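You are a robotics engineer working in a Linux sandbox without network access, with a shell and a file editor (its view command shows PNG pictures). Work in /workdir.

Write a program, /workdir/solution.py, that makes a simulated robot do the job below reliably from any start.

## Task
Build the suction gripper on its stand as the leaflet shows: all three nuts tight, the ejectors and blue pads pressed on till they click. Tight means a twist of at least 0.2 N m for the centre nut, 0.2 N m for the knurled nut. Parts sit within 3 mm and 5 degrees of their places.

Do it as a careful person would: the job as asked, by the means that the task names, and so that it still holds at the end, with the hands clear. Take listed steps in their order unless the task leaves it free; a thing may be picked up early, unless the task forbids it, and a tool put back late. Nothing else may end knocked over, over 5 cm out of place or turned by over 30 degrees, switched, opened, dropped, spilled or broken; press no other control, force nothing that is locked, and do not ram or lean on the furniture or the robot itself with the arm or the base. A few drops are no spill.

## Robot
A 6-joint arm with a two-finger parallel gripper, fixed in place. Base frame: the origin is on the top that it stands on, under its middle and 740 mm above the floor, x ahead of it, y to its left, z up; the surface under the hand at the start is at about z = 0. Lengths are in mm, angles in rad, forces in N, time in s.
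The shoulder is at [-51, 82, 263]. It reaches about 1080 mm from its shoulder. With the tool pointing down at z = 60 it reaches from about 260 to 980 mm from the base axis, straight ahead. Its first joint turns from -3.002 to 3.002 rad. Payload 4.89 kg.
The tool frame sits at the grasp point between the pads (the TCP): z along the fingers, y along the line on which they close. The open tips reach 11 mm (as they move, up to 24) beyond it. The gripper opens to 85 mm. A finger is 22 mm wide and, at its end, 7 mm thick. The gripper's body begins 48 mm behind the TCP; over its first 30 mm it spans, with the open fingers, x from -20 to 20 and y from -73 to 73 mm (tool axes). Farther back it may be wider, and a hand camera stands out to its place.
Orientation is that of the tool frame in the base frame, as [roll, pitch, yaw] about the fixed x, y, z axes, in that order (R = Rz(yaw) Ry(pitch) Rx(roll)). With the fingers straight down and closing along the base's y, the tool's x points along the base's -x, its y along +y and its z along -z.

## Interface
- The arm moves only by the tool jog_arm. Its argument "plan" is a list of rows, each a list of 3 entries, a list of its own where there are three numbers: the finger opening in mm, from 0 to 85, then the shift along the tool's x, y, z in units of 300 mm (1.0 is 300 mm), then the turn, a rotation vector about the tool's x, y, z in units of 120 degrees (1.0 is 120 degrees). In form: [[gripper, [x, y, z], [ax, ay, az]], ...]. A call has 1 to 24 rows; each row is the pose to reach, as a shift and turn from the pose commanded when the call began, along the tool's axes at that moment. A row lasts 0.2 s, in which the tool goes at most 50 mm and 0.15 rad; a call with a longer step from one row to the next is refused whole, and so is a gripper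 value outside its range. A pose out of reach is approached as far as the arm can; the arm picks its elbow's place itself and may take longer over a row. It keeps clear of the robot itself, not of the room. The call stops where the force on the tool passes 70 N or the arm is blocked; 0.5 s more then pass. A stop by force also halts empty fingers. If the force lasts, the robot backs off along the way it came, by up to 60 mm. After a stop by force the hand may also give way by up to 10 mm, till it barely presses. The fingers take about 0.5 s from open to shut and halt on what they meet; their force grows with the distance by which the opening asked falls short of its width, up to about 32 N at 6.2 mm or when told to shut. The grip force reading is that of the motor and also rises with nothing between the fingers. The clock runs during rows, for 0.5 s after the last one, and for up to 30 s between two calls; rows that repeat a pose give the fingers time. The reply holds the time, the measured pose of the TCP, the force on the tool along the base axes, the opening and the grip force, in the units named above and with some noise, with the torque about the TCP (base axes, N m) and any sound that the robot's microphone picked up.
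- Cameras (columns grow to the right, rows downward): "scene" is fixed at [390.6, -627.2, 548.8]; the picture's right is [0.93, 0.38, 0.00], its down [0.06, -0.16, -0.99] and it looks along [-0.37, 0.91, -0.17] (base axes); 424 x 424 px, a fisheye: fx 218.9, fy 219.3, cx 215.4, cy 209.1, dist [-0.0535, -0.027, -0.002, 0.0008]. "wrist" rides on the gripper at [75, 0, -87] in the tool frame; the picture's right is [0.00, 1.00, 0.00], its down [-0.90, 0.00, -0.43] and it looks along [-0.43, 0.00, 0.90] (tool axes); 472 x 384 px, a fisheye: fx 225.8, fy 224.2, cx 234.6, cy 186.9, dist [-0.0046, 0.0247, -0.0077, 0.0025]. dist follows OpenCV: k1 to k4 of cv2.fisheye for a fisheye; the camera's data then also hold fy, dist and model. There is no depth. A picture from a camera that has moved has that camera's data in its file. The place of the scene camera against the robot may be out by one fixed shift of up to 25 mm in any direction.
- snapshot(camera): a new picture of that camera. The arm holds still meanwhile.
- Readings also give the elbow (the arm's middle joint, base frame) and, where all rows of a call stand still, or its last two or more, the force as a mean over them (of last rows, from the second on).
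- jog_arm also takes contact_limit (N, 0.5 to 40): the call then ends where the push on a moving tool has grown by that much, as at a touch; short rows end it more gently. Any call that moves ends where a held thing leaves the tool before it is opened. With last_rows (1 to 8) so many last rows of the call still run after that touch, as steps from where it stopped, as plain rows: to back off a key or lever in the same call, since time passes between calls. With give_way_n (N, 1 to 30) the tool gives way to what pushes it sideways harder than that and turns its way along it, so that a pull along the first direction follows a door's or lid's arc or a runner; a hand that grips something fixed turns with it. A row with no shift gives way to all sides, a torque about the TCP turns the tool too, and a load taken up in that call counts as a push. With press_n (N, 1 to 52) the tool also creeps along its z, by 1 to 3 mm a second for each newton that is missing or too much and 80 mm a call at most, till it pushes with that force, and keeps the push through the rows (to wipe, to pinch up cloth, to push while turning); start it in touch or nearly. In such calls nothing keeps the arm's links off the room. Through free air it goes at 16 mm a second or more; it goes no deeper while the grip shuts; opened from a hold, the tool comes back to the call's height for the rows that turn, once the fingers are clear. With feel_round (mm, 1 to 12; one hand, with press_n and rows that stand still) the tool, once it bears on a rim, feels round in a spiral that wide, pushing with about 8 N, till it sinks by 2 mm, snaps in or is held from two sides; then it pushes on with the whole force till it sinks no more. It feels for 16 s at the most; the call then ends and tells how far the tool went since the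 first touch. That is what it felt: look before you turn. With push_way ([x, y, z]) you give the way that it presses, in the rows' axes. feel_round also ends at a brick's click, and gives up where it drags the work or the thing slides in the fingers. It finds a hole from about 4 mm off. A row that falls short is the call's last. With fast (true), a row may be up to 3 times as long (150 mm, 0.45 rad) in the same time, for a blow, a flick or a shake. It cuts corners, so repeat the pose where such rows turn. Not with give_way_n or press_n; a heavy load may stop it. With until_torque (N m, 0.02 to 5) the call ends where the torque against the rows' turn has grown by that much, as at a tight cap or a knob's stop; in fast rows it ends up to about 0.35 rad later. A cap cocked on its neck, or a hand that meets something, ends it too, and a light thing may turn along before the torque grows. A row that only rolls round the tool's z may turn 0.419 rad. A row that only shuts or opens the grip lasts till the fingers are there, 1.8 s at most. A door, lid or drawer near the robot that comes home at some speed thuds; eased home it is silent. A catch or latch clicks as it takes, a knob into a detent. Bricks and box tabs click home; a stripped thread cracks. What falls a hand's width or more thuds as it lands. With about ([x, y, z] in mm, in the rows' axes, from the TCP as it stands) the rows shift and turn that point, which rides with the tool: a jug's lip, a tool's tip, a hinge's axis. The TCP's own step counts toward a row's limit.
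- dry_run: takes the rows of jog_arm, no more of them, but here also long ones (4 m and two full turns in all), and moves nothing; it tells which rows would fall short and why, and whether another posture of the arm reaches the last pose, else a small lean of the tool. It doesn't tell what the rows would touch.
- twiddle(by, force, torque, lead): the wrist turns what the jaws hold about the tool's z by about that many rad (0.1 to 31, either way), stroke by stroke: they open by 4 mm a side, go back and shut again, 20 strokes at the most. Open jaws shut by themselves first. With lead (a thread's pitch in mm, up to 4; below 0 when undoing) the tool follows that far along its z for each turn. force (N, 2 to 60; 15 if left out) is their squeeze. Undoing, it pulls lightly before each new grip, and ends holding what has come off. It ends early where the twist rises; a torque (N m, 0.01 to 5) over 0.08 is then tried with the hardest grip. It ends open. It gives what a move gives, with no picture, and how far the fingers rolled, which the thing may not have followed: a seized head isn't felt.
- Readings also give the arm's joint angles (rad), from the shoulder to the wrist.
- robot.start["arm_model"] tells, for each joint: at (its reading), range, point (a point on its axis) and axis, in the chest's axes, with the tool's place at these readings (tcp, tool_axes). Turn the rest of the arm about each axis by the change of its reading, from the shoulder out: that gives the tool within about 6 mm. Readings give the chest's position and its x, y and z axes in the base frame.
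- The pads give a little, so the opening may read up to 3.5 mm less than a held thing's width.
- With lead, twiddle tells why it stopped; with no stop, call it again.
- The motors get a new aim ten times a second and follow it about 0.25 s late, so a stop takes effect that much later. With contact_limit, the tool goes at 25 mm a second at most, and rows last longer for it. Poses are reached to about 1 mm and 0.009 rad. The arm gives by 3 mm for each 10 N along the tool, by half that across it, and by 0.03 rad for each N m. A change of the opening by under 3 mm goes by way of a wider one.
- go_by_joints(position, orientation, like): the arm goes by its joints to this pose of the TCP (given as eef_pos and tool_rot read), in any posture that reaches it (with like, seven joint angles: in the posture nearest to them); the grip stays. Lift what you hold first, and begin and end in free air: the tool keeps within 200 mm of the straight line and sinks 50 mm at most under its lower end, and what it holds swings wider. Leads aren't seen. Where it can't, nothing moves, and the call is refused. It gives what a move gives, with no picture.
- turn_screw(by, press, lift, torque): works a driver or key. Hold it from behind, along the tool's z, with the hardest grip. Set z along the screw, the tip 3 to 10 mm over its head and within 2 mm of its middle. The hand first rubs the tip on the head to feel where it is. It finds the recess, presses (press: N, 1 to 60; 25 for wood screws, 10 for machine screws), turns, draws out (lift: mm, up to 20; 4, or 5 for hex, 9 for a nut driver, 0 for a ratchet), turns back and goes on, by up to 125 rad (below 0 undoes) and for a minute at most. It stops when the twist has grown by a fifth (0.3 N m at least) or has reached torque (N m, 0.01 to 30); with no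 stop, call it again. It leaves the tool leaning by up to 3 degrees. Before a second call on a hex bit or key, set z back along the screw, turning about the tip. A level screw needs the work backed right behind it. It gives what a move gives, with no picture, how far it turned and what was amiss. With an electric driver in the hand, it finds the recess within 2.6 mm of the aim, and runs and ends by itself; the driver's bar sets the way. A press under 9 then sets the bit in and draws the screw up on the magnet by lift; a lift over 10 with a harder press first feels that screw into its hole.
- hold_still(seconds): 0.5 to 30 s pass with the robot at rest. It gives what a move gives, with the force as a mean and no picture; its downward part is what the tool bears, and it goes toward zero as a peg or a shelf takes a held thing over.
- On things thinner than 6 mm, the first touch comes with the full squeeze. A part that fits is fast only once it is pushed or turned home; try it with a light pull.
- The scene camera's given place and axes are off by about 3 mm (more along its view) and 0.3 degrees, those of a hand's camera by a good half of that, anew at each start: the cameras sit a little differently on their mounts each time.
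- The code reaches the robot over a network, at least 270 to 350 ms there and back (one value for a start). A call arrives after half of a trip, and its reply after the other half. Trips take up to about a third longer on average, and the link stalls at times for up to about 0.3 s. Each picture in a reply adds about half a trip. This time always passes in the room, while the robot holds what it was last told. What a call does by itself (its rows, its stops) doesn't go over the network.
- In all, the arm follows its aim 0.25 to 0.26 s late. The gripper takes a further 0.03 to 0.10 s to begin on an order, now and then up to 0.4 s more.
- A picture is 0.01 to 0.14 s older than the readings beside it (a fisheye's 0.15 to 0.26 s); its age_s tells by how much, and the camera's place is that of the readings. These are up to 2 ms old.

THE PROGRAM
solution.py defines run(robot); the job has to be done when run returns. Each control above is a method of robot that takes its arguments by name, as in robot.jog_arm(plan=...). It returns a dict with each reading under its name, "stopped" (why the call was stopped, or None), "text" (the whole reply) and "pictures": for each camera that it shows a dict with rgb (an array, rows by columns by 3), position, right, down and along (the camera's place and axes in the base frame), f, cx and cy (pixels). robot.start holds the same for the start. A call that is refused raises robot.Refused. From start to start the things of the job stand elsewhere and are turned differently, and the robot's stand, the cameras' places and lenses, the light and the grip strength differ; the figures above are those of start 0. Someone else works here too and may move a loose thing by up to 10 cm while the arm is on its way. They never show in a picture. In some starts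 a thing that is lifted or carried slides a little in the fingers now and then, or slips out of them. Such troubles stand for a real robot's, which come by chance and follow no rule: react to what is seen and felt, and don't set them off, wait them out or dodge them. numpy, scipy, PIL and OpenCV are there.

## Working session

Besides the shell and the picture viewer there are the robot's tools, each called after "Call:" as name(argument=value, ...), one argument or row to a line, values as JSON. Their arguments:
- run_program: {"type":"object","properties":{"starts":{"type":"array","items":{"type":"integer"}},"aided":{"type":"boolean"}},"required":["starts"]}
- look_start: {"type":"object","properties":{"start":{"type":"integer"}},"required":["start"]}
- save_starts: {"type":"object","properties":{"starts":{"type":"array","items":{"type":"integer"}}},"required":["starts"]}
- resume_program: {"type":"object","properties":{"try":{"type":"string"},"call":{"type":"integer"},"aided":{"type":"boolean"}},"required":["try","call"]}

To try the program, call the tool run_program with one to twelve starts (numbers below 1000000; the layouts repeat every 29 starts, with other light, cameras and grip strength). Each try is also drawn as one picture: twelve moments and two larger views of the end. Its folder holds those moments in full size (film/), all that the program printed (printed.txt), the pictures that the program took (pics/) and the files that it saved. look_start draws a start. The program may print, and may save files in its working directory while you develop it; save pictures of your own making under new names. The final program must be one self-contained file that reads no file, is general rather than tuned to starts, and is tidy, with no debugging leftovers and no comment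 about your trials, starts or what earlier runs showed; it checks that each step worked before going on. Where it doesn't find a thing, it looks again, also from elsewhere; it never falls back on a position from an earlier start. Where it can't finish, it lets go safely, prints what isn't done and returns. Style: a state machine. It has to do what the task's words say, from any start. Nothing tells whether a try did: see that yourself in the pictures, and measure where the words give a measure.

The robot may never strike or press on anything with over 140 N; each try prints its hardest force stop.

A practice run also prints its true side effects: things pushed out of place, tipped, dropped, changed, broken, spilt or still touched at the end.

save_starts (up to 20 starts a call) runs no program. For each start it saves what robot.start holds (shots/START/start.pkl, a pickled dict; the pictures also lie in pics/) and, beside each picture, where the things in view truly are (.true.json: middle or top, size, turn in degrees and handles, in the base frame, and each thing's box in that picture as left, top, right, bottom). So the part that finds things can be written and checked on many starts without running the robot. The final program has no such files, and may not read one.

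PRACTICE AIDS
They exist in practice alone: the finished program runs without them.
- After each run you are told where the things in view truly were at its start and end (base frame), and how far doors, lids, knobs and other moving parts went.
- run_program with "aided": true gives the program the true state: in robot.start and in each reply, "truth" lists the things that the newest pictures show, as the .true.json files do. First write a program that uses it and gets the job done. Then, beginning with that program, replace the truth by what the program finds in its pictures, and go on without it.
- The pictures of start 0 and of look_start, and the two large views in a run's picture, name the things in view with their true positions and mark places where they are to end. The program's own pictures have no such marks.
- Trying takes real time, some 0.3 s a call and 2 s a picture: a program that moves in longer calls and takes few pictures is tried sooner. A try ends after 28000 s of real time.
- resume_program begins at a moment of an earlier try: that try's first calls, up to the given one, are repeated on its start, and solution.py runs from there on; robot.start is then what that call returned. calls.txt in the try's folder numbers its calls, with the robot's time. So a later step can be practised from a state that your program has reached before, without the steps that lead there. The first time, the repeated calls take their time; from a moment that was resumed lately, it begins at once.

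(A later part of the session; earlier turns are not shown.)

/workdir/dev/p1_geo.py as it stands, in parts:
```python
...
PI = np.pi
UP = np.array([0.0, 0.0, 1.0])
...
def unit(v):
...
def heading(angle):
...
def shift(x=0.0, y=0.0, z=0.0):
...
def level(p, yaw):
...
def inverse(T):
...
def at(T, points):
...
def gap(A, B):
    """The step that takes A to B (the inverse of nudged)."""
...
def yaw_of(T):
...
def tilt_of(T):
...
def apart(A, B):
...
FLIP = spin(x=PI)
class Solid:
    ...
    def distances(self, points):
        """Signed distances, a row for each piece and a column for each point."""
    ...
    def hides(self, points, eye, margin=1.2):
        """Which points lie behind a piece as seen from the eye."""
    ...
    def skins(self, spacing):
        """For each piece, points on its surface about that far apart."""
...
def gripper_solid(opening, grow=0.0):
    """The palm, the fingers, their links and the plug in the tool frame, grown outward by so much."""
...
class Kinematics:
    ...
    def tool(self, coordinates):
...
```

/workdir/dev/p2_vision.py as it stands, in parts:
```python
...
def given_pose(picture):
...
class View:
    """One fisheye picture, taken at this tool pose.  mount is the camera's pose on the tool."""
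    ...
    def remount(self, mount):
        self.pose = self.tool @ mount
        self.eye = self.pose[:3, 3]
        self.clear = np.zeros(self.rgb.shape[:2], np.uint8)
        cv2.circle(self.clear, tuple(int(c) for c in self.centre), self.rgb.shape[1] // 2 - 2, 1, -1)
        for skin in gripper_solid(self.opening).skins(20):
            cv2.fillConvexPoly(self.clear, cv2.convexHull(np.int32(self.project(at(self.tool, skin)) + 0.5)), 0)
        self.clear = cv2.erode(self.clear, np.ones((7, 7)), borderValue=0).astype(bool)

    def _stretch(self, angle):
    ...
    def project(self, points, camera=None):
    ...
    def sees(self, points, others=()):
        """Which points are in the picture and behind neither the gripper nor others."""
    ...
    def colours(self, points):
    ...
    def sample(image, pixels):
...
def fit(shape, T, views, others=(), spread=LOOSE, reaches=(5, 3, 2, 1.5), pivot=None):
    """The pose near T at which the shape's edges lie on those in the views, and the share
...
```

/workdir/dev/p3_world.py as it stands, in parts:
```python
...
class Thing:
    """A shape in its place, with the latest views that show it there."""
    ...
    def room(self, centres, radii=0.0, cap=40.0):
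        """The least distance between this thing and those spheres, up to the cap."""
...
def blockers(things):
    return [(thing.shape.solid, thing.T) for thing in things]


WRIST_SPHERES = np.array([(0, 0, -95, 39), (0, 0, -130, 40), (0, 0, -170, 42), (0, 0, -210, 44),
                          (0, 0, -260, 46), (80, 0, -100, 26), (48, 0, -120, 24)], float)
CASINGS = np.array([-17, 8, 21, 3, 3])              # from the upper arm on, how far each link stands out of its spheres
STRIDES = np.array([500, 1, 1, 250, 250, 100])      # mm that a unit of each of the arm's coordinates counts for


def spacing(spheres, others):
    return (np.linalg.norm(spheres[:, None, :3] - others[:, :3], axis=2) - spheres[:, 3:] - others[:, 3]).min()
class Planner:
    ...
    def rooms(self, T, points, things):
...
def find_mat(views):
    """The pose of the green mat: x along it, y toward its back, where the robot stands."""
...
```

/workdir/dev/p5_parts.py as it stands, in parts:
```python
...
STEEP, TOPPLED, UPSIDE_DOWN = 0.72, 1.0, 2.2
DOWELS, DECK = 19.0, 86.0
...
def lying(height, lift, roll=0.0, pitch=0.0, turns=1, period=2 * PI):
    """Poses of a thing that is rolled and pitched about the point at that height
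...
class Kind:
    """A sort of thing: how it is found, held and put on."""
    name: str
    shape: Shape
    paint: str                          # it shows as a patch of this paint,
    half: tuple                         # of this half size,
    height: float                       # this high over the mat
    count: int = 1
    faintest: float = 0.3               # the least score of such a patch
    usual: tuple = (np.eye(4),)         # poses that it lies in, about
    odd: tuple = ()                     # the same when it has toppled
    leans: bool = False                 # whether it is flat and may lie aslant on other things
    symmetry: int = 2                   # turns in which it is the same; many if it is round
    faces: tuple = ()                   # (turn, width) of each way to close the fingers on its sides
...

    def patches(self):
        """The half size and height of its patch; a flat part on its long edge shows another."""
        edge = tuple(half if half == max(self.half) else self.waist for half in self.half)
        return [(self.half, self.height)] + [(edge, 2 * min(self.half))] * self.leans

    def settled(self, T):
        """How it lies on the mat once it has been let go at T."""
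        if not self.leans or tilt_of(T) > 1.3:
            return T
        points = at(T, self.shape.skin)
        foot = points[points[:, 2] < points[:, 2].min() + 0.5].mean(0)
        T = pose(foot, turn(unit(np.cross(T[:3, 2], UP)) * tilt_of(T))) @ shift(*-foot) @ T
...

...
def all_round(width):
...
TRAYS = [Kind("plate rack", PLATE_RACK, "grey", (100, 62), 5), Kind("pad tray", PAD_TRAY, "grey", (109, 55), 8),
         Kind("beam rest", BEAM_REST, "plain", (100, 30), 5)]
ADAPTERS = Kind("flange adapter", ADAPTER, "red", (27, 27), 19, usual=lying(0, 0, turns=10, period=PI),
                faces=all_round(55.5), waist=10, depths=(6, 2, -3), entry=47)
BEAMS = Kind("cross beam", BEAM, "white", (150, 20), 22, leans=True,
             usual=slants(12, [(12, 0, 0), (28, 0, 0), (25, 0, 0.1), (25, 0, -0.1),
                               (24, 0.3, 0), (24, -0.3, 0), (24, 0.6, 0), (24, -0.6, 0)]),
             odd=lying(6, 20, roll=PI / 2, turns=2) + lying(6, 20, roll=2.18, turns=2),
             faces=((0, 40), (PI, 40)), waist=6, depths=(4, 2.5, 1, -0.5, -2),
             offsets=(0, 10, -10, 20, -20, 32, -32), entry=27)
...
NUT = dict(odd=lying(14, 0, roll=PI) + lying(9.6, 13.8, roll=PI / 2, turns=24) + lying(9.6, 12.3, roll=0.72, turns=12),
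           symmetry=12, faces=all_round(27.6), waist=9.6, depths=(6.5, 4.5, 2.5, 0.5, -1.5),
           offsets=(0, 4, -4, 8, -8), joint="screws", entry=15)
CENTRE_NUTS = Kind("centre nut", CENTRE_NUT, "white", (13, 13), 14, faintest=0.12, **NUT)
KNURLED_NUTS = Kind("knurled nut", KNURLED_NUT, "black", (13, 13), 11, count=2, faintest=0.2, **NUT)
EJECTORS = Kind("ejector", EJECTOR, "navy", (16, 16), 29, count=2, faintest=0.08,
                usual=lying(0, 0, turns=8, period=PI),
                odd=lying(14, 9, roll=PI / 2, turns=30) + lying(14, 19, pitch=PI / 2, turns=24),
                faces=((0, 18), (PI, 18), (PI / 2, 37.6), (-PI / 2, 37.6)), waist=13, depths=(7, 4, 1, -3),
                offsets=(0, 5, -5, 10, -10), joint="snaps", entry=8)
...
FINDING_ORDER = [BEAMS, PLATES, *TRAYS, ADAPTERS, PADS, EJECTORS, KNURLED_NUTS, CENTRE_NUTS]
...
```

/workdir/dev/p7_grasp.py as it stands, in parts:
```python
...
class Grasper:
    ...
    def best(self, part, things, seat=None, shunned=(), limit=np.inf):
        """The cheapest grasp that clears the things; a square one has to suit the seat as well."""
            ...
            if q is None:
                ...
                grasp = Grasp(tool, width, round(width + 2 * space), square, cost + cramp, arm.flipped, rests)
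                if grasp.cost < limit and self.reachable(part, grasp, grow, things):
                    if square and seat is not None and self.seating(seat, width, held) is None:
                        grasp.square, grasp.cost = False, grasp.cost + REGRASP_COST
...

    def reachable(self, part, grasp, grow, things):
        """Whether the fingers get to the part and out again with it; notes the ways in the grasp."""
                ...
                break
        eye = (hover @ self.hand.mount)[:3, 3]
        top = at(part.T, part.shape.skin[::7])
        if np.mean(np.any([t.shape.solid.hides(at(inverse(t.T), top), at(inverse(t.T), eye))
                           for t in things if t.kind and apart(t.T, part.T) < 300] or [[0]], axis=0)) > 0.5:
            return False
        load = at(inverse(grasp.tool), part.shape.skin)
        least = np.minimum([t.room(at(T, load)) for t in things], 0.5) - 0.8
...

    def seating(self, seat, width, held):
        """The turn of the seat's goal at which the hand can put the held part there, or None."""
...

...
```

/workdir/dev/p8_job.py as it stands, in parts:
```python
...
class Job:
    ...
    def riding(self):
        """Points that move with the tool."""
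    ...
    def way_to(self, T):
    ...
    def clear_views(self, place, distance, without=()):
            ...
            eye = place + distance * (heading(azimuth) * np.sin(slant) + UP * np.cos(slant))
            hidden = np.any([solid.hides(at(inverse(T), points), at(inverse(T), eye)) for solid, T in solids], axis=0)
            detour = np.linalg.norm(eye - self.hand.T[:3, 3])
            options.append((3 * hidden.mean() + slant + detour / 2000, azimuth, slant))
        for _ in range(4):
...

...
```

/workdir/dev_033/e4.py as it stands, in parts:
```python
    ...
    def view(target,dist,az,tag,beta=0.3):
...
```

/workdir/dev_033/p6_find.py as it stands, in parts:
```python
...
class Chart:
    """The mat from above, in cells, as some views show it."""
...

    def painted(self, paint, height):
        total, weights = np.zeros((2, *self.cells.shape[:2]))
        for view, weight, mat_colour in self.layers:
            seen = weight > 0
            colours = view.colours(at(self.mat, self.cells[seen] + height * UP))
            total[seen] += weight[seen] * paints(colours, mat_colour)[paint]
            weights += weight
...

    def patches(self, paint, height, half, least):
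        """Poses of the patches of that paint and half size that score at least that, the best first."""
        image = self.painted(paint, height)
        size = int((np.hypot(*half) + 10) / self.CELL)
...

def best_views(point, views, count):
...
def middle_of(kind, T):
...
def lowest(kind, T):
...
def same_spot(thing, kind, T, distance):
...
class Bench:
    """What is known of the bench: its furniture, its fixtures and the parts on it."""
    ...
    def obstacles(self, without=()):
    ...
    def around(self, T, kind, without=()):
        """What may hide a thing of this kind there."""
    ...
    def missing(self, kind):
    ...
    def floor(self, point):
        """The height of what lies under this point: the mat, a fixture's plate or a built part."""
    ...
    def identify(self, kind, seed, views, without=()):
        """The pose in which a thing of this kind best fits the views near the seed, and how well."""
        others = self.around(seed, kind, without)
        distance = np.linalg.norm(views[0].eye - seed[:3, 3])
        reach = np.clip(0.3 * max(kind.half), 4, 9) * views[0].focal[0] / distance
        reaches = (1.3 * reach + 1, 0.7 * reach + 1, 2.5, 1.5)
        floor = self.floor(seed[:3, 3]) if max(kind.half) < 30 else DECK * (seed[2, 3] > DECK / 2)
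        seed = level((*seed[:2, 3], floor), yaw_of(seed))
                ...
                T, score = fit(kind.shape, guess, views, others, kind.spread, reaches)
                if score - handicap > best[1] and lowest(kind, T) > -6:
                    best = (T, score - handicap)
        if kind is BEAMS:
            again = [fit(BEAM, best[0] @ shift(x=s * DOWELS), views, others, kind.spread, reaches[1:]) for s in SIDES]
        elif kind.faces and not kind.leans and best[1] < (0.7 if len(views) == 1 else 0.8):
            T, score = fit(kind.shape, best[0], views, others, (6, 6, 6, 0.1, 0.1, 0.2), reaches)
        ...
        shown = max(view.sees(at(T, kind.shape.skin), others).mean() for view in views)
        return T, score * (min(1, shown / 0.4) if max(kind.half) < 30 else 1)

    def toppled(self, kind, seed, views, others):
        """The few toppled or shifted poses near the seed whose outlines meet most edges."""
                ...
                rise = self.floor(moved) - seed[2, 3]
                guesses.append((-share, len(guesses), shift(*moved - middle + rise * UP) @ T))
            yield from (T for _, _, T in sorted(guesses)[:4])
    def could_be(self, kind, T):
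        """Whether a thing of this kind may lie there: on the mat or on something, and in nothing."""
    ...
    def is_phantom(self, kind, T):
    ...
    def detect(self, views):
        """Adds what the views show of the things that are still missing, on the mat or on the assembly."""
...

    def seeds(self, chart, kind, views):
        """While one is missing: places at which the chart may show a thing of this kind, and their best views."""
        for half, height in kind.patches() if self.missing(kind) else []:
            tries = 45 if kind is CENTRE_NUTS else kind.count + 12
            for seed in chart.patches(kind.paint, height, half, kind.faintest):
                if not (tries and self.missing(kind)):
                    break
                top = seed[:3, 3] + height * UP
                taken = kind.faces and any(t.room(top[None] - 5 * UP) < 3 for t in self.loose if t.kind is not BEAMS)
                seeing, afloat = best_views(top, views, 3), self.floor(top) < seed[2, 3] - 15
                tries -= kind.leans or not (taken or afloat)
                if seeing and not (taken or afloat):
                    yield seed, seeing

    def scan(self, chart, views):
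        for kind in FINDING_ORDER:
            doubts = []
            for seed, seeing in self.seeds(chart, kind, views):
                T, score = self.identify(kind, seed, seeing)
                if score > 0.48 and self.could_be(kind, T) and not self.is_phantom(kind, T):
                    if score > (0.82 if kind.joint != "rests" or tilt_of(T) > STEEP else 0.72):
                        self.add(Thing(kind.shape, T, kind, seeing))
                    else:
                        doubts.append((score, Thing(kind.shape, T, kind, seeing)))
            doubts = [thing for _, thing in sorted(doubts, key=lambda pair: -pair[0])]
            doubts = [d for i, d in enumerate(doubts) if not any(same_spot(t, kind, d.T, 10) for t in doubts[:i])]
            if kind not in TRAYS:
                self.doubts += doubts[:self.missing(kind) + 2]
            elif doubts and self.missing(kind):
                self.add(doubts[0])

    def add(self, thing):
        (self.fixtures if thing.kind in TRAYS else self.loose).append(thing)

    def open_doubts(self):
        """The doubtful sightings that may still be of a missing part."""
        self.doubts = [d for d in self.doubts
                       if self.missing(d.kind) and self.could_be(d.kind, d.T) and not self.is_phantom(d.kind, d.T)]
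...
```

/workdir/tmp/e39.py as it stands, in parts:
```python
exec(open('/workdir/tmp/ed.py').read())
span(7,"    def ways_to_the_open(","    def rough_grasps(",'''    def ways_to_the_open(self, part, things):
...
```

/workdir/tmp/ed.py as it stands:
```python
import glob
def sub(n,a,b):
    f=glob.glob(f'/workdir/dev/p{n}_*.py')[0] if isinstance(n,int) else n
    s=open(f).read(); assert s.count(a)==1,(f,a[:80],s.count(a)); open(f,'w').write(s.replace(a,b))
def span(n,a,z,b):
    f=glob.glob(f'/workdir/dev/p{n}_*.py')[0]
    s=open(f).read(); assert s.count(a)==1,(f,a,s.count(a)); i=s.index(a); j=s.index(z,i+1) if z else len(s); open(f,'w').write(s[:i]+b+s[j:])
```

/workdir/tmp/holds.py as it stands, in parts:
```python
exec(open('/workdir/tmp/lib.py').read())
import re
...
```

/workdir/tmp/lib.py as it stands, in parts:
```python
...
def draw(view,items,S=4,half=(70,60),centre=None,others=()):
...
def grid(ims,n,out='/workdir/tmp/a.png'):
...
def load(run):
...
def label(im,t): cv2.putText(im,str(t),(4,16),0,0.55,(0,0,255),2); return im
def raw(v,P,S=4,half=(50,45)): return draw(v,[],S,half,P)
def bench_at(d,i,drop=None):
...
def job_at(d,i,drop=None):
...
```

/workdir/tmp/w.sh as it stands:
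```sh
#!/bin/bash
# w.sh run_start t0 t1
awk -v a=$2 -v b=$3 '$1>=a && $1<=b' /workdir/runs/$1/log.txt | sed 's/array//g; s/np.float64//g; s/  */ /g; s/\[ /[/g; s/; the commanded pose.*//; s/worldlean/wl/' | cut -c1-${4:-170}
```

View /workdir/tmp/a.png

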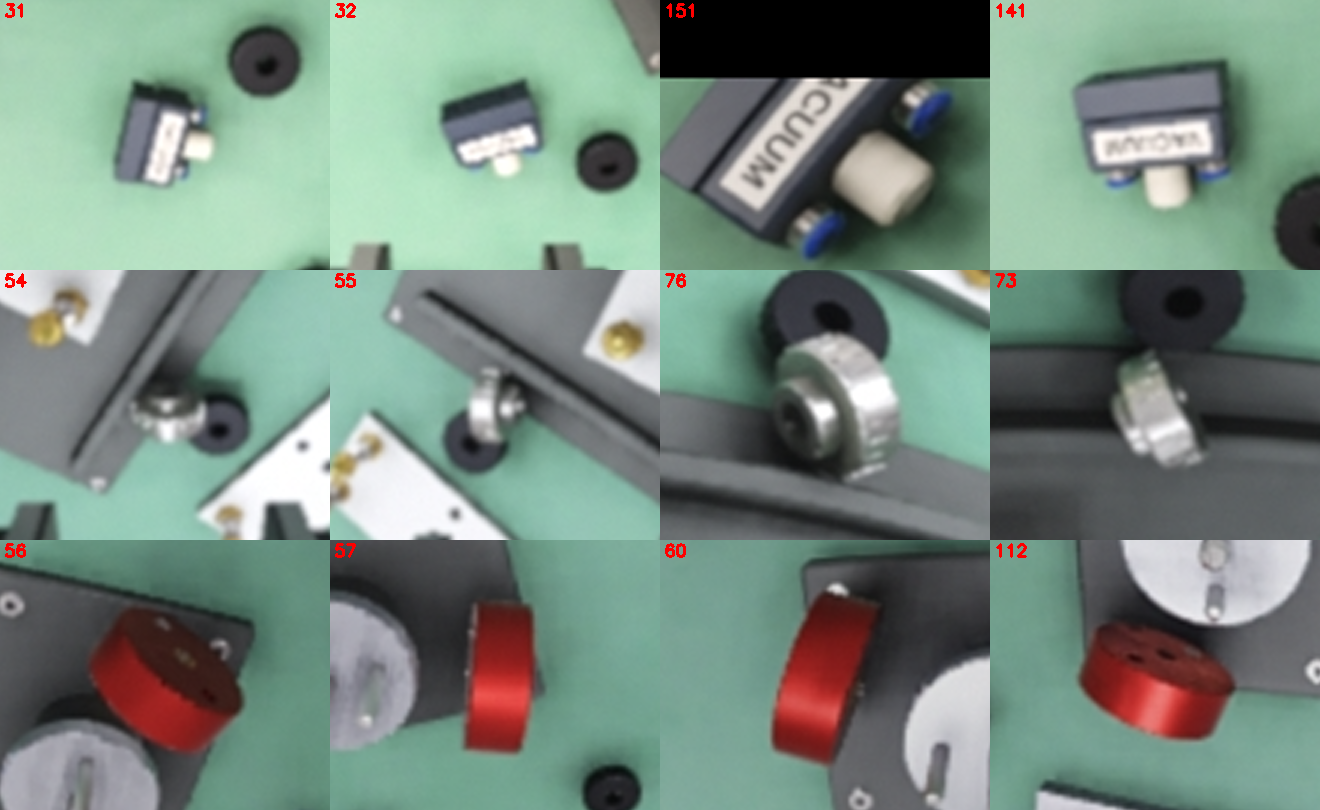

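```bash
cd /workdir && cat > tmp/q.py <<'E'
exec(open('/workdir/tmp/lib.py').read())
ims=[]
for run,P,sets,k in (('034_start871',(385,271,9),[(31,33),(33,47)],EJECTORS),('034_start872',(311,199,21),[(54,56),(59,73)],CENTRE_NUTS)):
    d=load(run); P=np.array(P,float)
    for a,z in sets:
        V=d['V'][a:z]; b=bench_at(d,a); ch=Chart(b.mat,V,blockers(b.furniture+[t for t in b.built if t.kind.leans]))
        print(run,a,'missing',b.missing(k),[ (n,T[:3,3]) for n,T in V[0].things if np.linalg.norm(T[:3,3]-P)<60])
        for least in (k.faintest,0.02):
            print(' patches',least,[(i,round(np.linalg.norm((s[:3,3]-P)[:2]))) for i,s in enumerate(ch.patches(k.paint,k.height,k.half,least)) if np.linalg.norm((s[:3,3]-P)[:2])<35])
        for s,seeing in b.seeds(ch,k,V):
            if np.linalg.norm((s[:3,3]-P)[:2])<35:
                T,sc=b.identify(k,s,seeing); print('  seed',s[:3,3],sc,middle_of(k,T),np.degrees(tilt_of(T)),b.could_be(k,T))
        T,sc=b.identify(k,level(P*(1,1,0),0),best_views(P,V,3)); print('  ideal',sc,middle_of(k,T),np.degrees(tilt_of(T)),b.could_be(k,T))
        for v in best_views(P,V,2): ims.append(draw(v,[(k.shape,T)],5,(32,32),P))
        v=best_views(P,V,1)[0]; print(ch.layers[0][2],v.colours(P+np.array([(0,y,9) for y in range(-16,17,8)])).tolist())
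grid(ims,4)
E
OMP_NUM_THREADS=1 python3 tmp/q.py | cut -c1-300
```

```text
034_start871 31 missing 1 [('knurled nut', array([348.57, 306.25,   0.  ]))]
 patches 0.08 []
 patches 0.02 [(0, 21)]
  ideal 0.8862295081967213 [383.69 265.59   9.  ] 89.99999959431354 True
[177. 220. 191.] [[122.0, 126.0, 140.0], [134.0, 135.0, 145.0], [255.0, 255.0, 252.0], [255.0, 255.0, 249.0], [223.0, 234.0, 216.0]]
034_start871 33 missing 1 [('knurled nut', array([348.57, 306.25,   0.  ]))]
 patches 0.08 []
 patches 0.02 []
  ideal 0.8307476543099943 [383.74 265.64   9.  ] 89.99999902391797 True
[138. 183. 154.] [[130.0, 134.0, 145.0], [104.0, 105.0, 113.0], [255.0, 252.0, 246.0], [252.0, 246.0, 233.0], [220.0, 224.0, 205.0]]
034_start872 54 missing 1 [('knurled nut', array([334.4 , 195.59,  -0.  ]))]
 patches 0.12 [(36, 11)]
 patches 0.02 [(36, 11), (88, 23), (92, 12), (98, 26), (102, 14)]
  ideal 0.679549319727891 [337.12 195.68   9.6 ] 0.0 True
[143. 196. 177.] [[130.0, 177.0, 158.0], [227.0, 233.0, 233.0], [221.0, 222.0, 224.0], [84.0, 100.0, 92.0], [92.0, 135.0, 116.0]]
034_start872 59 missing 1 [('knurled nut', array([334.4 , 195.59,  -0.  ]))]
 patches 0.12 [(101, 6), (127, 21)]
 patches 0.02 [(101, 6), (127, 21), (132, 16), (179, 20), (190, 15), (195, 18)]
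  ideal 0.43825271896381424 [308.91 203.5   12.24] 35.23812938388287 False
[129. 185. 164.] [[124.0, 133.0, 133.0], [206.0, 210.0, 210.0], [187.0, 187.0, 187.0], [111.0, 112.0, 108.0], [48.0, 56.0, 52.0]]
```

View /workdir/tmp/a.png

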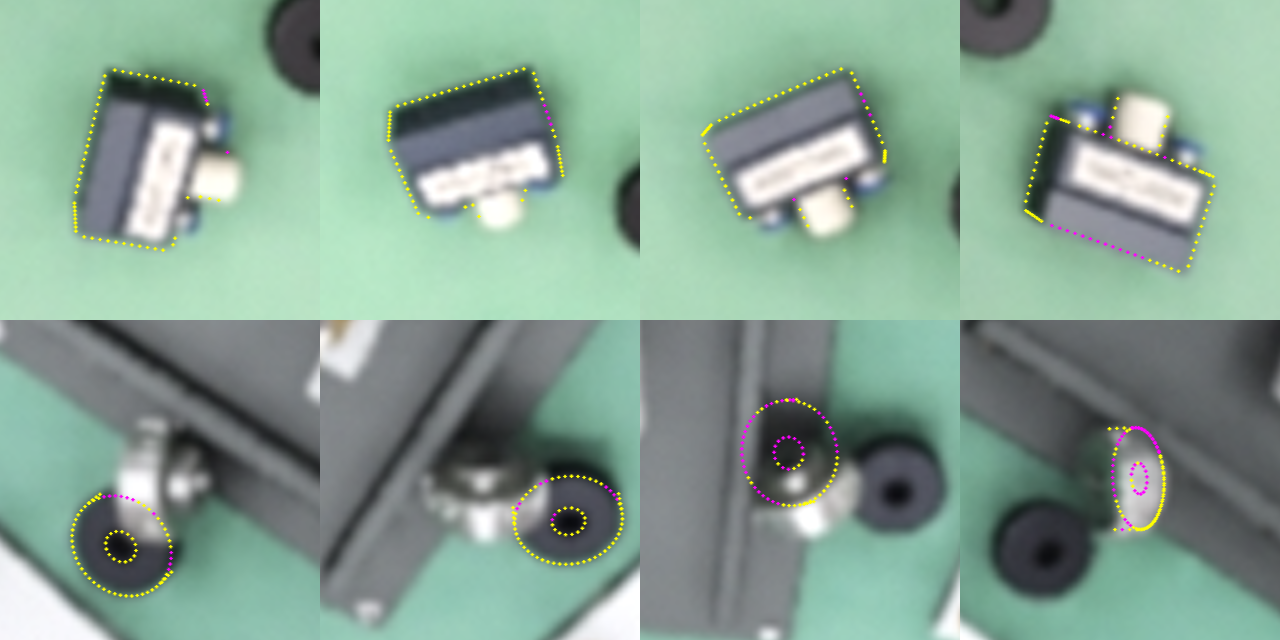

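```bash
cd /workdir && cat > tmp/q.py <<'E'
exec(open('/workdir/tmp/lib.py').read())
ims=[]
d=load('034_start879'); P=np.array((494,205,38.)); V=[v for v in d['V'] if v.t>352]
n=heading(np.radians(-66+90))
for s in (1,-1):
    for nn in (n,):
        bv=sorted([v for v in V if v.sees(P[None])[0]],key=lambda v:-s*unit(v.eye-P)@nn/np.linalg.norm(v.eye-P))[:3]
        ims+=[label(raw(v,P,5,(34,34)),d['V'].index(v)) for v in bv]
grid(ims,3)
d=load('034_start872'); P=np.array((311,199,21.)); k=CENTRE_NUTS
for a,z in [(54,56),(59,73)]:
    V=d['V'][a:z]; b=bench_at(d,a); views=best_views(P,V,3); seed=level(P*(1,1,0)+(6,0,b.floor(P)),0); others=b.around(seed,k)
    for g in b.toppled(k,seed,views,others):
        r=[fit(k.shape,g,views,others,sp,(6,3.5,2.5,1.5)) for sp in (k.spread,(15,15,5,FIXED,FIXED,0.3))]
        print(a,round(np.degrees(tilt_of(g))),[(round(s,2),middle_of(k,T)) for T,s in r])
E
OMP_NUM_THREADS=1 python3 tmp/q.py | sed 's/np.float64//g;s/array//g' | cut -c1-200; tmp/w.sh 034_start884 0 30
```

```text
54 0 [((0.85), ([337.12, 195.67,   9.6 ])), ((0.92), ([337.5 , 195.57,   8.79]))]
54 41 [((0.47), ([312.13, 200.41,  16.3 ])), ((0.52), ([311.13, 201.27,  19.67]))]
54 90 [((0.53), ([337.13, 197.56,  13.8 ])), ((0.56), ([339.19, 195.7 ,   9.86]))]
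54 90 [((0.44), ([312.28, 198.79,  17.8 ])), ((0.52), ([311.26, 199.97,  20.81]))]
54 0 [((0.85), ([337.12, 195.67,   9.6 ])), ((0.92), ([337.5 , 195.57,   8.78]))]
54 41 [((0.68), ([335.31, 196.34,  12.3 ])), ((1.0), ([340.84, 193.7 ,   4.7 ]))]
54 41 [((0.66), ([335.41, 196.41,  12.3 ])), ((1.0), ([341.45, 192.3 ,   2.9 ]))]
54 41 [((0.59), ([335.55, 196.86,  12.3 ])), ((0.67), ([336.75, 195.58,   8.99]))]
59 41 [((0.42), ([336.62, 194.69,  12.3 ])), ((0.54), ([335.97, 194.14,   8.35]))]
59 41 [((0.41), ([336.41, 196.56,  12.3 ])), ((0.42), ([332.98, 195.48,   5.38]))]
59 41 [((0.52), ([336.53, 196.67,  12.3 ])), ((0.58), ([337.15, 195.26,   9.69]))]
59 90 [((0.38), ([311.32, 188.08,  17.8 ])), ((0.41), ([311.06, 188.67,  19.47]))]
59 41 [((0.52), ([336.37, 194.21,  12.3 ])), ((0.68), ([337.09, 195.66,  10.06]))]
59 41 [((0.54), ([337.23, 194.45,  12.3 ])), ((0.75), ([337.66, 195.43,  10.13]))]
59 0 [((0.75), ([337.49, 194.97,   9.6 ])), ((0.75), ([337.51, 194.92,   9.39]))]
59 41 [((0.57), ([336.52, 194.26,  12.3 ])), ((0.71), ([337.36, 195.67,   9.97]))]
 3.8 look 0
 12.6 look 1
 14.9 SAY find_bench: there is no free way
 18.2 look 2
 26.3 look 3
```

View /workdir/tmp/a.png

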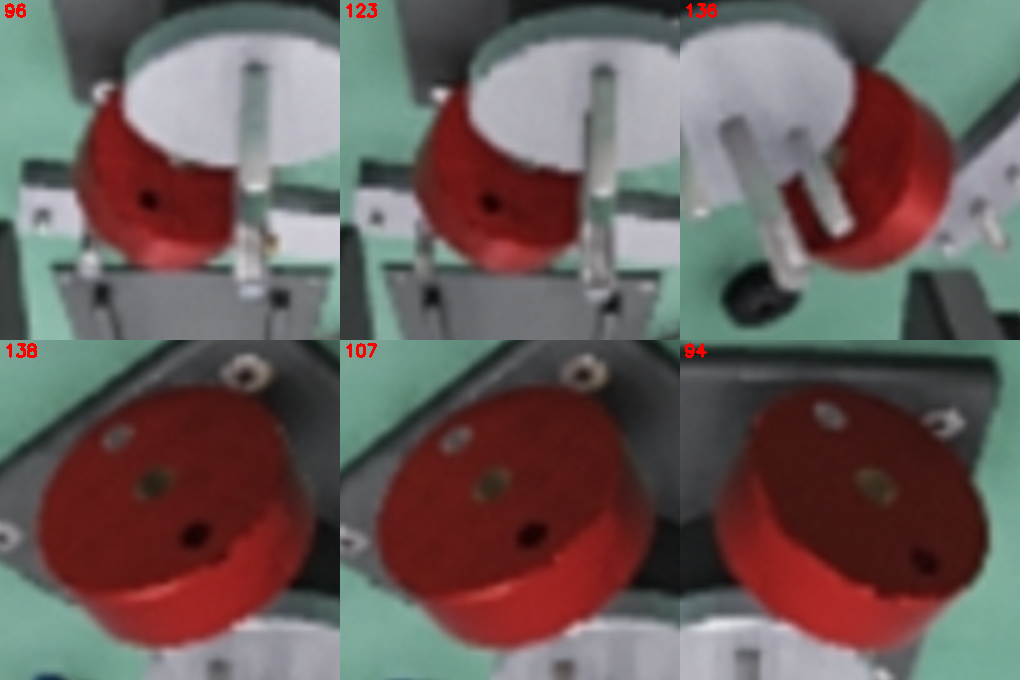

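```bash
cd /workdir && cat > tmp/q.py <<'E'
exec(open('/workdir/tmp/lib.py').read())
ims=[]
d=load('034_start872'); P=np.array((311,199,21.)); k=CENTRE_NUTS
b=bench_at(d,54); ids=(54,55,76,73,82,111,112,92); views=[d['V'][i] for i in ids]; others=b.around(level(P,0),k)
r=[fit(k.shape,level(P*(1,1,0)+(0,0,7),0)@g,views,others,(5,5,5,0.1,0.1,0.3),(6,3.5,2.5,1.5)) for g in k.odd[1:25]]
T,s=max(r,key=lambda p:p[1]); print(s,middle_of(k,T),np.degrees(tilt_of(T)))
for i,v in zip(ids,views): ims.append(label(draw(v,[(k.shape,T)],5,(30,30),P,others),'%d %.2f'%(i,fit(k.shape,T,[v],others,(1,1,FIXED,FIXED,FIXED,0.02),(2,1.5))[1])))
grid(ims,4)
E
OMP_NUM_THREADS=1 python3 tmp/q.py | sed 's/np.float64//g;s/array//g' | cut -c1-200
```

```text
0.5401002094751928 [311.83 197.49  21.17] 88.431857887802
```

View /workdir/tmp/a.png

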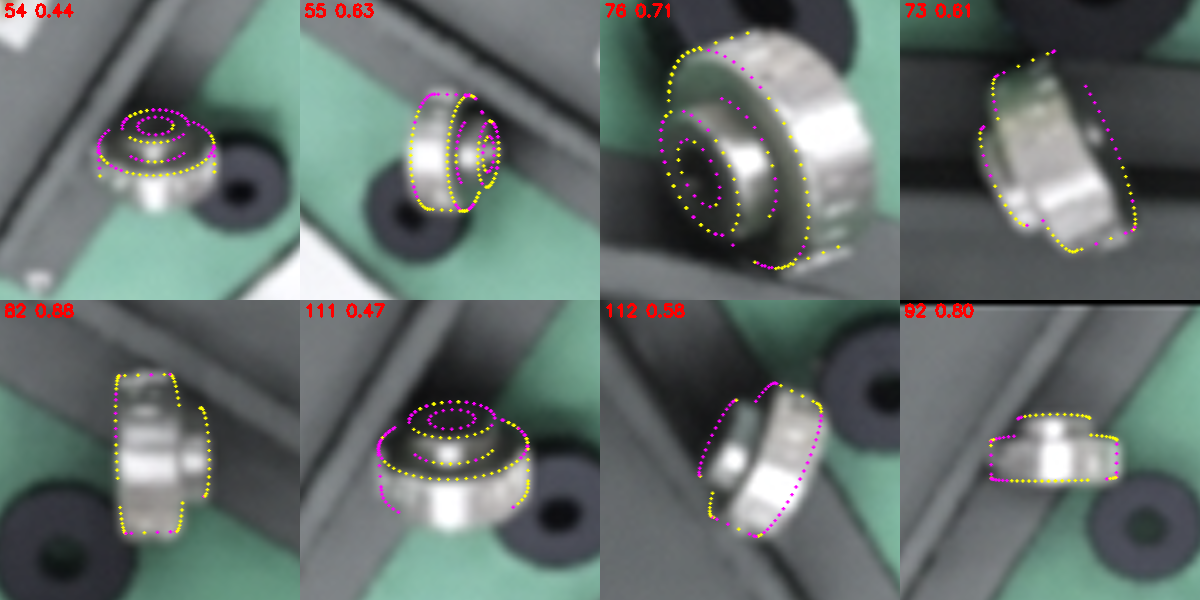

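```bash
cd /workdir && cat > tmp/e.py <<'E'
exec(open('/workdir/tmp/ed.py').read())
# in_sight
sub(7,'''        eye = (hover @ self.hand.mount)[:3, 3]
        top = at(part.T, part.shape.skin[::7])
        if np.mean(np.any([t.shape.solid.hides(at(inverse(t.T), top), at(inverse(t.T), eye))
                           for t in things if t.kind and apart(t.T, part.T) < 300] or [[0]], axis=0)) > 0.5:
            return False
''','')
sub(7,"                if grasp.cost < limit and self.reachable(part, grasp, grow, things):\n","                if grasp.cost < limit and self.reachable(part, grasp, grow, things) and self.in_sight(part, grasp, things):\n")
sub(7,"    def seating(self, seat, width, held):",'''    def in_sight(self, part, grasp, things):
        """Whether the camera sees most of the part from where the hand sets out for it."""
        eye = (part.T @ grasp.tool @ shift(z=-grasp.back) @ self.hand.mount)[:3, 3]
        near = blockers(t for t in things if t.kind and apart(t.T, part.T) < 300)
        return hidden_share(at(part.T, part.shape.skin[::7]), eye, near) <= 0.5

    def seating(self, seat, width, held):''')
sub(3,'''    return [(thing.shape.solid, thing.T) for thing in things]
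''','''    return [(thing.shape.solid, thing.T) for thing in things]


def hidden_share(points, eye, others):
    return np.any([solid.hides(at(inverse(T), points), at(inverse(T), eye)) for solid, T in others], axis=0).mean()


def is_inside(point, others):
    return any(solid.distances(at(inverse(T), point[None])).min() < 0 for solid, T in others)
''')
sub(8,'''            hidden = np.any([solid.hides(at(inverse(T), points), at(inverse(T), eye)) for solid, T in solids], axis=0)
''','')
sub(8,"3 * hidden.mean() + slant","3 * hidden_share(points, eye, solids) + slant")
# masks
sub(2,'''        for skin in gripper_solid(self.opening).skins(20):
            cv2.fillConvexPoly(self.clear, cv2.convexHull(np.int32(self.project(at(self.tool, skin)) + 0.5)), 0)
        self.clear = cv2.erode(self.clear, np.ones((7, 7)), borderValue=0).astype(bool)
''','''        self.clear &= self.beside([(gripper_solid(self.opening), self.tool)])
        self.clear = cv2.erode(self.clear, np.ones((7, 7)), borderValue=0).astype(bool)

    def beside(self, others):
        """A mask of the pixels that show none of these."""
        mask = np.ones(self.rgb.shape[:2], np.uint8)
        for solid, T in others:
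            for skin in solid.skins(20):
                cv2.fillConvexPoly(mask, cv2.convexHull(np.int32(self.project(at(T, skin)) + 0.5)), 0)
        return mask
''')
sub(6,'''    def painted(self, paint, height):''','''    def painted(self, paint, height, known):''')
sub(6,'''            seen = weight > 0
            colours = view.colours(at(self.mat, self.cells[seen] + height * UP))
''','''            seen, rest = weight > 0, view.rgb * cv2.erode(view.beside(known), np.ones((5, 5)))[..., None]
            colours = view.sample(rest, view.project(at(self.mat, self.cells[seen] + height * UP))).astype(float)
''')
sub(6,'''    def patches(self, paint, height, half, least):
        """Poses of the patches of that paint and half size that score at least that, the best first."""
        image = self.painted(paint, height)''','''    def patches(self, paint, height, half, least, known=()):
        """Poses of the patches of that paint and half size that score at least that,
        the best first.  The known things are blacked out."""
        image = self.painted(paint, height, known)''')
span(6,"    def seeds(self","    def add(self",'''    def seeds(self, chart, kind, views):
        """While one is missing: places at which the chart may show a thing of this kind,
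        their best views, and whether something white shows there that is no known part."""
        for paint, half, height, stray in kind.patches() if self.missing(kind) else []:
            tries = 6 if stray else 45 if kind is CENTRE_NUTS else kind.count + 12
            for seed in chart.patches(paint, height, half, kind.faintest, blockers(self.loose + self.built) * stray):
                top = seed[:3, 3] + height * UP
                taken = kind.faces and not stray \\
                    and any(t.room(top[None] - 5 * UP) < 3 for t in self.loose if t.kind is not BEAMS)
                seeing, afloat = best_views(top, views, 3), self.floor(top) < seed[2, 3] - 15
                tries -= kind.leans or not (taken or afloat)
                if seeing and not (taken or afloat):
                    yield seed, seeing, stray
                if not self.missing(kind):
                    return
                if not tries:
                    break

    def scan(self, chart, views):
        for kind in FINDING_ORDER:
            doubts = []
            for seed, seeing, stray in self.seeds(chart, kind, views):
                T, score = self.identify(kind, seed, seeing)
                promise = score + 0.12 * stray
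                if promise > 0.48 and self.could_be(kind, T) and not self.is_phantom(kind, T):
                    if score > (0.82 if kind.joint != "rests" or tilt_of(T) > STEEP else 0.72):
                        self.add(Thing(kind.shape, T, kind, seeing))
                    else:
                        doubts.append((promise, Thing(kind.shape, T, kind, seeing)))
            doubts = [thing for _, thing in sorted(doubts, key=lambda pair: -pair[0])]
            doubts = [d for i, d in enumerate(doubts) if not any(same_spot(t, kind, d.T, 10) for t in doubts[:i])]
            if kind not in TRAYS:
                self.doubts += doubts[:self.missing(kind) + 2]
            elif doubts and self.missing(kind):
                self.add(doubts[0])

''')
sub(6,"                if score - handicap > best[1] and lowest(kind, T) > -6:\n","                if score - handicap > best[1] and lowest(kind, T) > -6 and not (small and is_inside(middle_of(kind, T), others)):\n")
sub(6,"        floor = self.floor(seed[:3, 3]) if max(kind.half) < 30 else DECK","        floor = self.floor(seed[:3, 3]) if small else DECK")
sub(6,"        others = self.around(seed, kind, without)\n        distance","        others, small = self.around(seed, kind, without), max(kind.half) < 30\n        distance")
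sub(6,"(min(1, shown / 0.4) if max(kind.half) < 30 else 1)","(min(1, shown / 0.4) if small else 1)")
sub(6,"elif kind.faces and not kind.leans and best[1]","elif small and best[1]")
sub(6,"                guesses.append((-share, len(guesses), shift","                guesses.append((is_inside(moved, others) - share, len(guesses), shift")
span(5,"    def patches(self):","    def settled(",'''    def patches(self):
        """Paint, half size and height of the patches by which it shows, and whether they lie beside
        all known parts.  A flat part on its long edge shows a narrow one."""
        edge = tuple(half if half == max(self.half) else self.waist for half in self.half)
        yield self.paint, self.half, self.height, False
        if self.leans:
            yield self.paint, edge, 2 * min(self.half), False
        if self.glints:
            yield "white", (10, 10), 18, True

''')
sub(5,"    usual: tuple = (np.eye(4),) ","    glints: bool = False                # whether it is small and shows some white, however it lies\n    usual: tuple = (np.eye(4),) ")
sub(5,"14, faintest=0.12, **NUT)","14, faintest=0.12, glints=True, **NUT)")
sub(5,"count=2, faintest=0.08,\n","count=2, faintest=0.08, glints=True,\n")
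sub(5,'''(27, 27), 19, usual=lying(0, 0, turns=10, period=PI),
                faces=all_round(55.5), waist=10, depths=(6, 2, -3), entry=47)''','''(27, 27), 19, faintest=0.15,
                usual=lying(0, 0, turns=10, period=PI), odd=lying(10, 27.5, roll=PI / 2, turns=30),
                faces=all_round(55.5), waist=10, depths=(6, 2, -3), entry=47)''')
E
python3 tmp/e.py; awk 'length>120' dev/p[1-8]_*.py
cat > tmp/q.py <<'E'
exec(open('/workdir/tmp/lib.py').read())
for run,sets in (('034_start871',[(31,33),(33,47)]),('034_start872',[(54,56),(59,73),(83,97)]),('034_start879',[(56,58),(65,79)])):
    d=load(run)
    for a,z in sets:
        b=bench_at(d,a); old=list(b.loose); t=time.process_time(); b.detect(d['V'][a:z])
        print(run,a,'%.1f s'%(time.process_time()-t),[(t.kind.name,middle_of(t.kind,t.T),round(np.degrees(tilt_of(t.T)))) for t in b.loose if t not in old],'doubts',[(t.kind.name[:6],middle_of(t.kind,t.T).round(),round(np.degrees(tilt_of(t.T)))) for t in b.open_doubts()])
d=load('034_start884'); J=job_at(d,25); J.bench=Bench(d['mat']); J.hand.aim=d['V'][1].tool
for z in (0,): 
    T=shift(z=max(0,J.hand.aim[2,3]-330))@J.home; print(J.hand.aim[:3,3],T[:3,3],J.planner.rooms(J.hand.aim,J.riding(),J.bench.obstacles()),J.planner.rooms(T,J.riding(),J.bench.obstacles()),len(J.way_to(T) or []))
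E
OMP_NUM_THREADS=1 python3 tmp/q.py | sed 's/np.float64//g;s/array//g' | cut -c1-260; grep -l "find_bench" runs/*/printed.txt
```

```text
                if score - handicap > best[1] and lowest(kind, T) > -6 and not (small and is_inside(middle_of(kind, T), others)):
                if grasp.cost < limit and self.reachable(part, grasp, grow, things) and self.in_sight(part, grasp, things):
034_start871 31 1.9 s [('ejector', ([383.69, 265.58,   9.  ]), 90)] doubts []
034_start871 33 1.0 s [('ejector', ([383.74, 265.65,   9.  ]), 90)] doubts []
034_start872 54 9.8 s [] doubts []
034_start872 59 41.0 s [] doubts [('centre', ([243., 225.,  16.]), 41)]
034_start872 83 40.9 s [] doubts []
034_start879 56 1.9 s [] doubts [('flange', ([494., 205.,  37.]), 92)]
034_start879 65 0.9 s [] doubts []
[171.63 348.16 258.26] [598.59 180.23 330.06] [40.   40.   37.1  11.07] [40. 40. 40. 40.] 14
runs/034_start884/printed.txt
```

```bash
cd /workdir && cat > tmp/q.py <<'E'
exec(open('/workdir/tmp/lib.py').read())
ims=[]
for run,P,sets,k in (('034_start879',(494,205,38),[(56,58),(65,79)],ADAPTERS),('034_start872',(311,199,21),[(54,56),(59,73),(83,97)],CENTRE_NUTS)):
    d=load(run); P=np.array(P,float)
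    for a,z in sets:
        V=d['V'][a:z]; b=bench_at(d,a); ch=Chart(b.mat,V,blockers(b.furniture+[t for t in b.built if t.kind.leans]))
        print(run,a)
        for s,seeing,stray in b.seeds(ch,k,V):
            if stray: print('    stray',s[:3,3])
            if np.linalg.norm((s[:3,3]-P)[:2])<35:
                T,sc=b.identify(k,s,seeing); print('  seed',s[:3,3],stray,sc,middle_of(k,T),np.degrees(tilt_of(T)),b.could_be(k,T))
                for v in seeing[:2]: ims.append(label(draw(v,[(k.shape,T)],3,(45,45),P,b.around(T,k)),a))
grid(ims,4)
d=load('034_start884'); p=json.load(open('/workdir/runs/034_start884/pics/000_wrist.json')); p['rgb']=cv2.imread('/workdir/runs/034_start884/pics/000_wrist.png')[:,:,::-1].copy(); v0=View(p,given_pose(p)@inverse(NOM),NOM,85)
M,s=find_mat([v0]+d['V'][:2]); print(s,gap(d['mat'],M))
J=job_at(d,25); J.bench=Bench(M); J.hand.aim=d['V'][1].tool; T=level(at(M, (0, -170, 330)), yaw_of(M) - PI / 2) @ FLIP
print(v0.tool[:3,3],[v.tool[:3,3] for v in d['V'][:5]]); print(J.planner.rooms(J.hand.aim,J.riding(),J.bench.obstacles()),len(J.way_to(T) or []))
E
OMP_NUM_THREADS=1 python3 tmp/q.py | sed 's/np.float64//g;s/array//g' | cut -c1-260; head -14 runs/034_start884/calls.txt | cut -c1-200
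```

```text
034_start879 56
  seed [499.64 212.41   0.05] False 0.6261434232006614 [493.75 205.45  36.89] 91.77668299848942 True
  seed [469.58 217.69   0.05] False 0.6261729825182939 [493.75 205.44  36.9 ] 91.77781648289869 True
034_start879 65
  seed [497.87 210.64   0.05] False 0.4587024199856944 [494.79 205.53  37.5 ] 90.00000010814799 True
034_start872 54
    stray [514.65 224.51   0.14]
    stray [514.51 367.01   0.14]
    stray [514.54 334.51   0.14]
    stray [514.46 432.01   0.14]
    stray [514.47 414.51   0.14]
    stray [514.49 392.01   0.14]
034_start872 59
    stray [514.05 874.51   0.15]
    stray [514.74 124.51   0.14]
    stray [513.99 942.01   0.15]
    stray [514.77  89.51   0.14]
    stray [514.92 -77.99   0.14]
    stray [514.79  62.01   0.14]
034_start872 83
  seed [312.17 199.33   0.14] False 0.4785685055843449 [310.88 199.45  16.3 ] 41.25296154846809 True
    stray [514.92 -77.99   0.14]
    stray [ 96.97 411.63   0.14]
    stray [ 513.77 1177.01    0.15]
    stray [ 49.25 654.09   0.14]
    stray [ 36.71 704.07   0.14]
    stray [ 56.79 611.59   0.14]
2142.2177734375 [-448.83    3.98    0.05   -0.      0.     -0.01]
[172.35 348.86 258.2 ] [([170.81, 348.26, 258.22]), ([171.63, 348.16, 258.26]), ([182.72, 381.9 , 293.43]), ([184.08, 374.35, 291.81]), ([598.06, 180.84, 332.17])]
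[40.   40.   38.86 11.07] 0
1 3.8 s jog_arm
2 4.1 s snapshot
3 9.6 s jog_arm
4 12.6 s jog_arm
5 12.9 s snapshot
6 14.9 s jog_arm
7 18.2 s jog_arm
8 18.5 s snapshot
9 23.3 s jog_arm
10 26.3 s jog_arm
11 26.6 s snapshot
12 31.5 s jog_arm
13 33.5 s jog_arm
14 33.9 s snapshot
```

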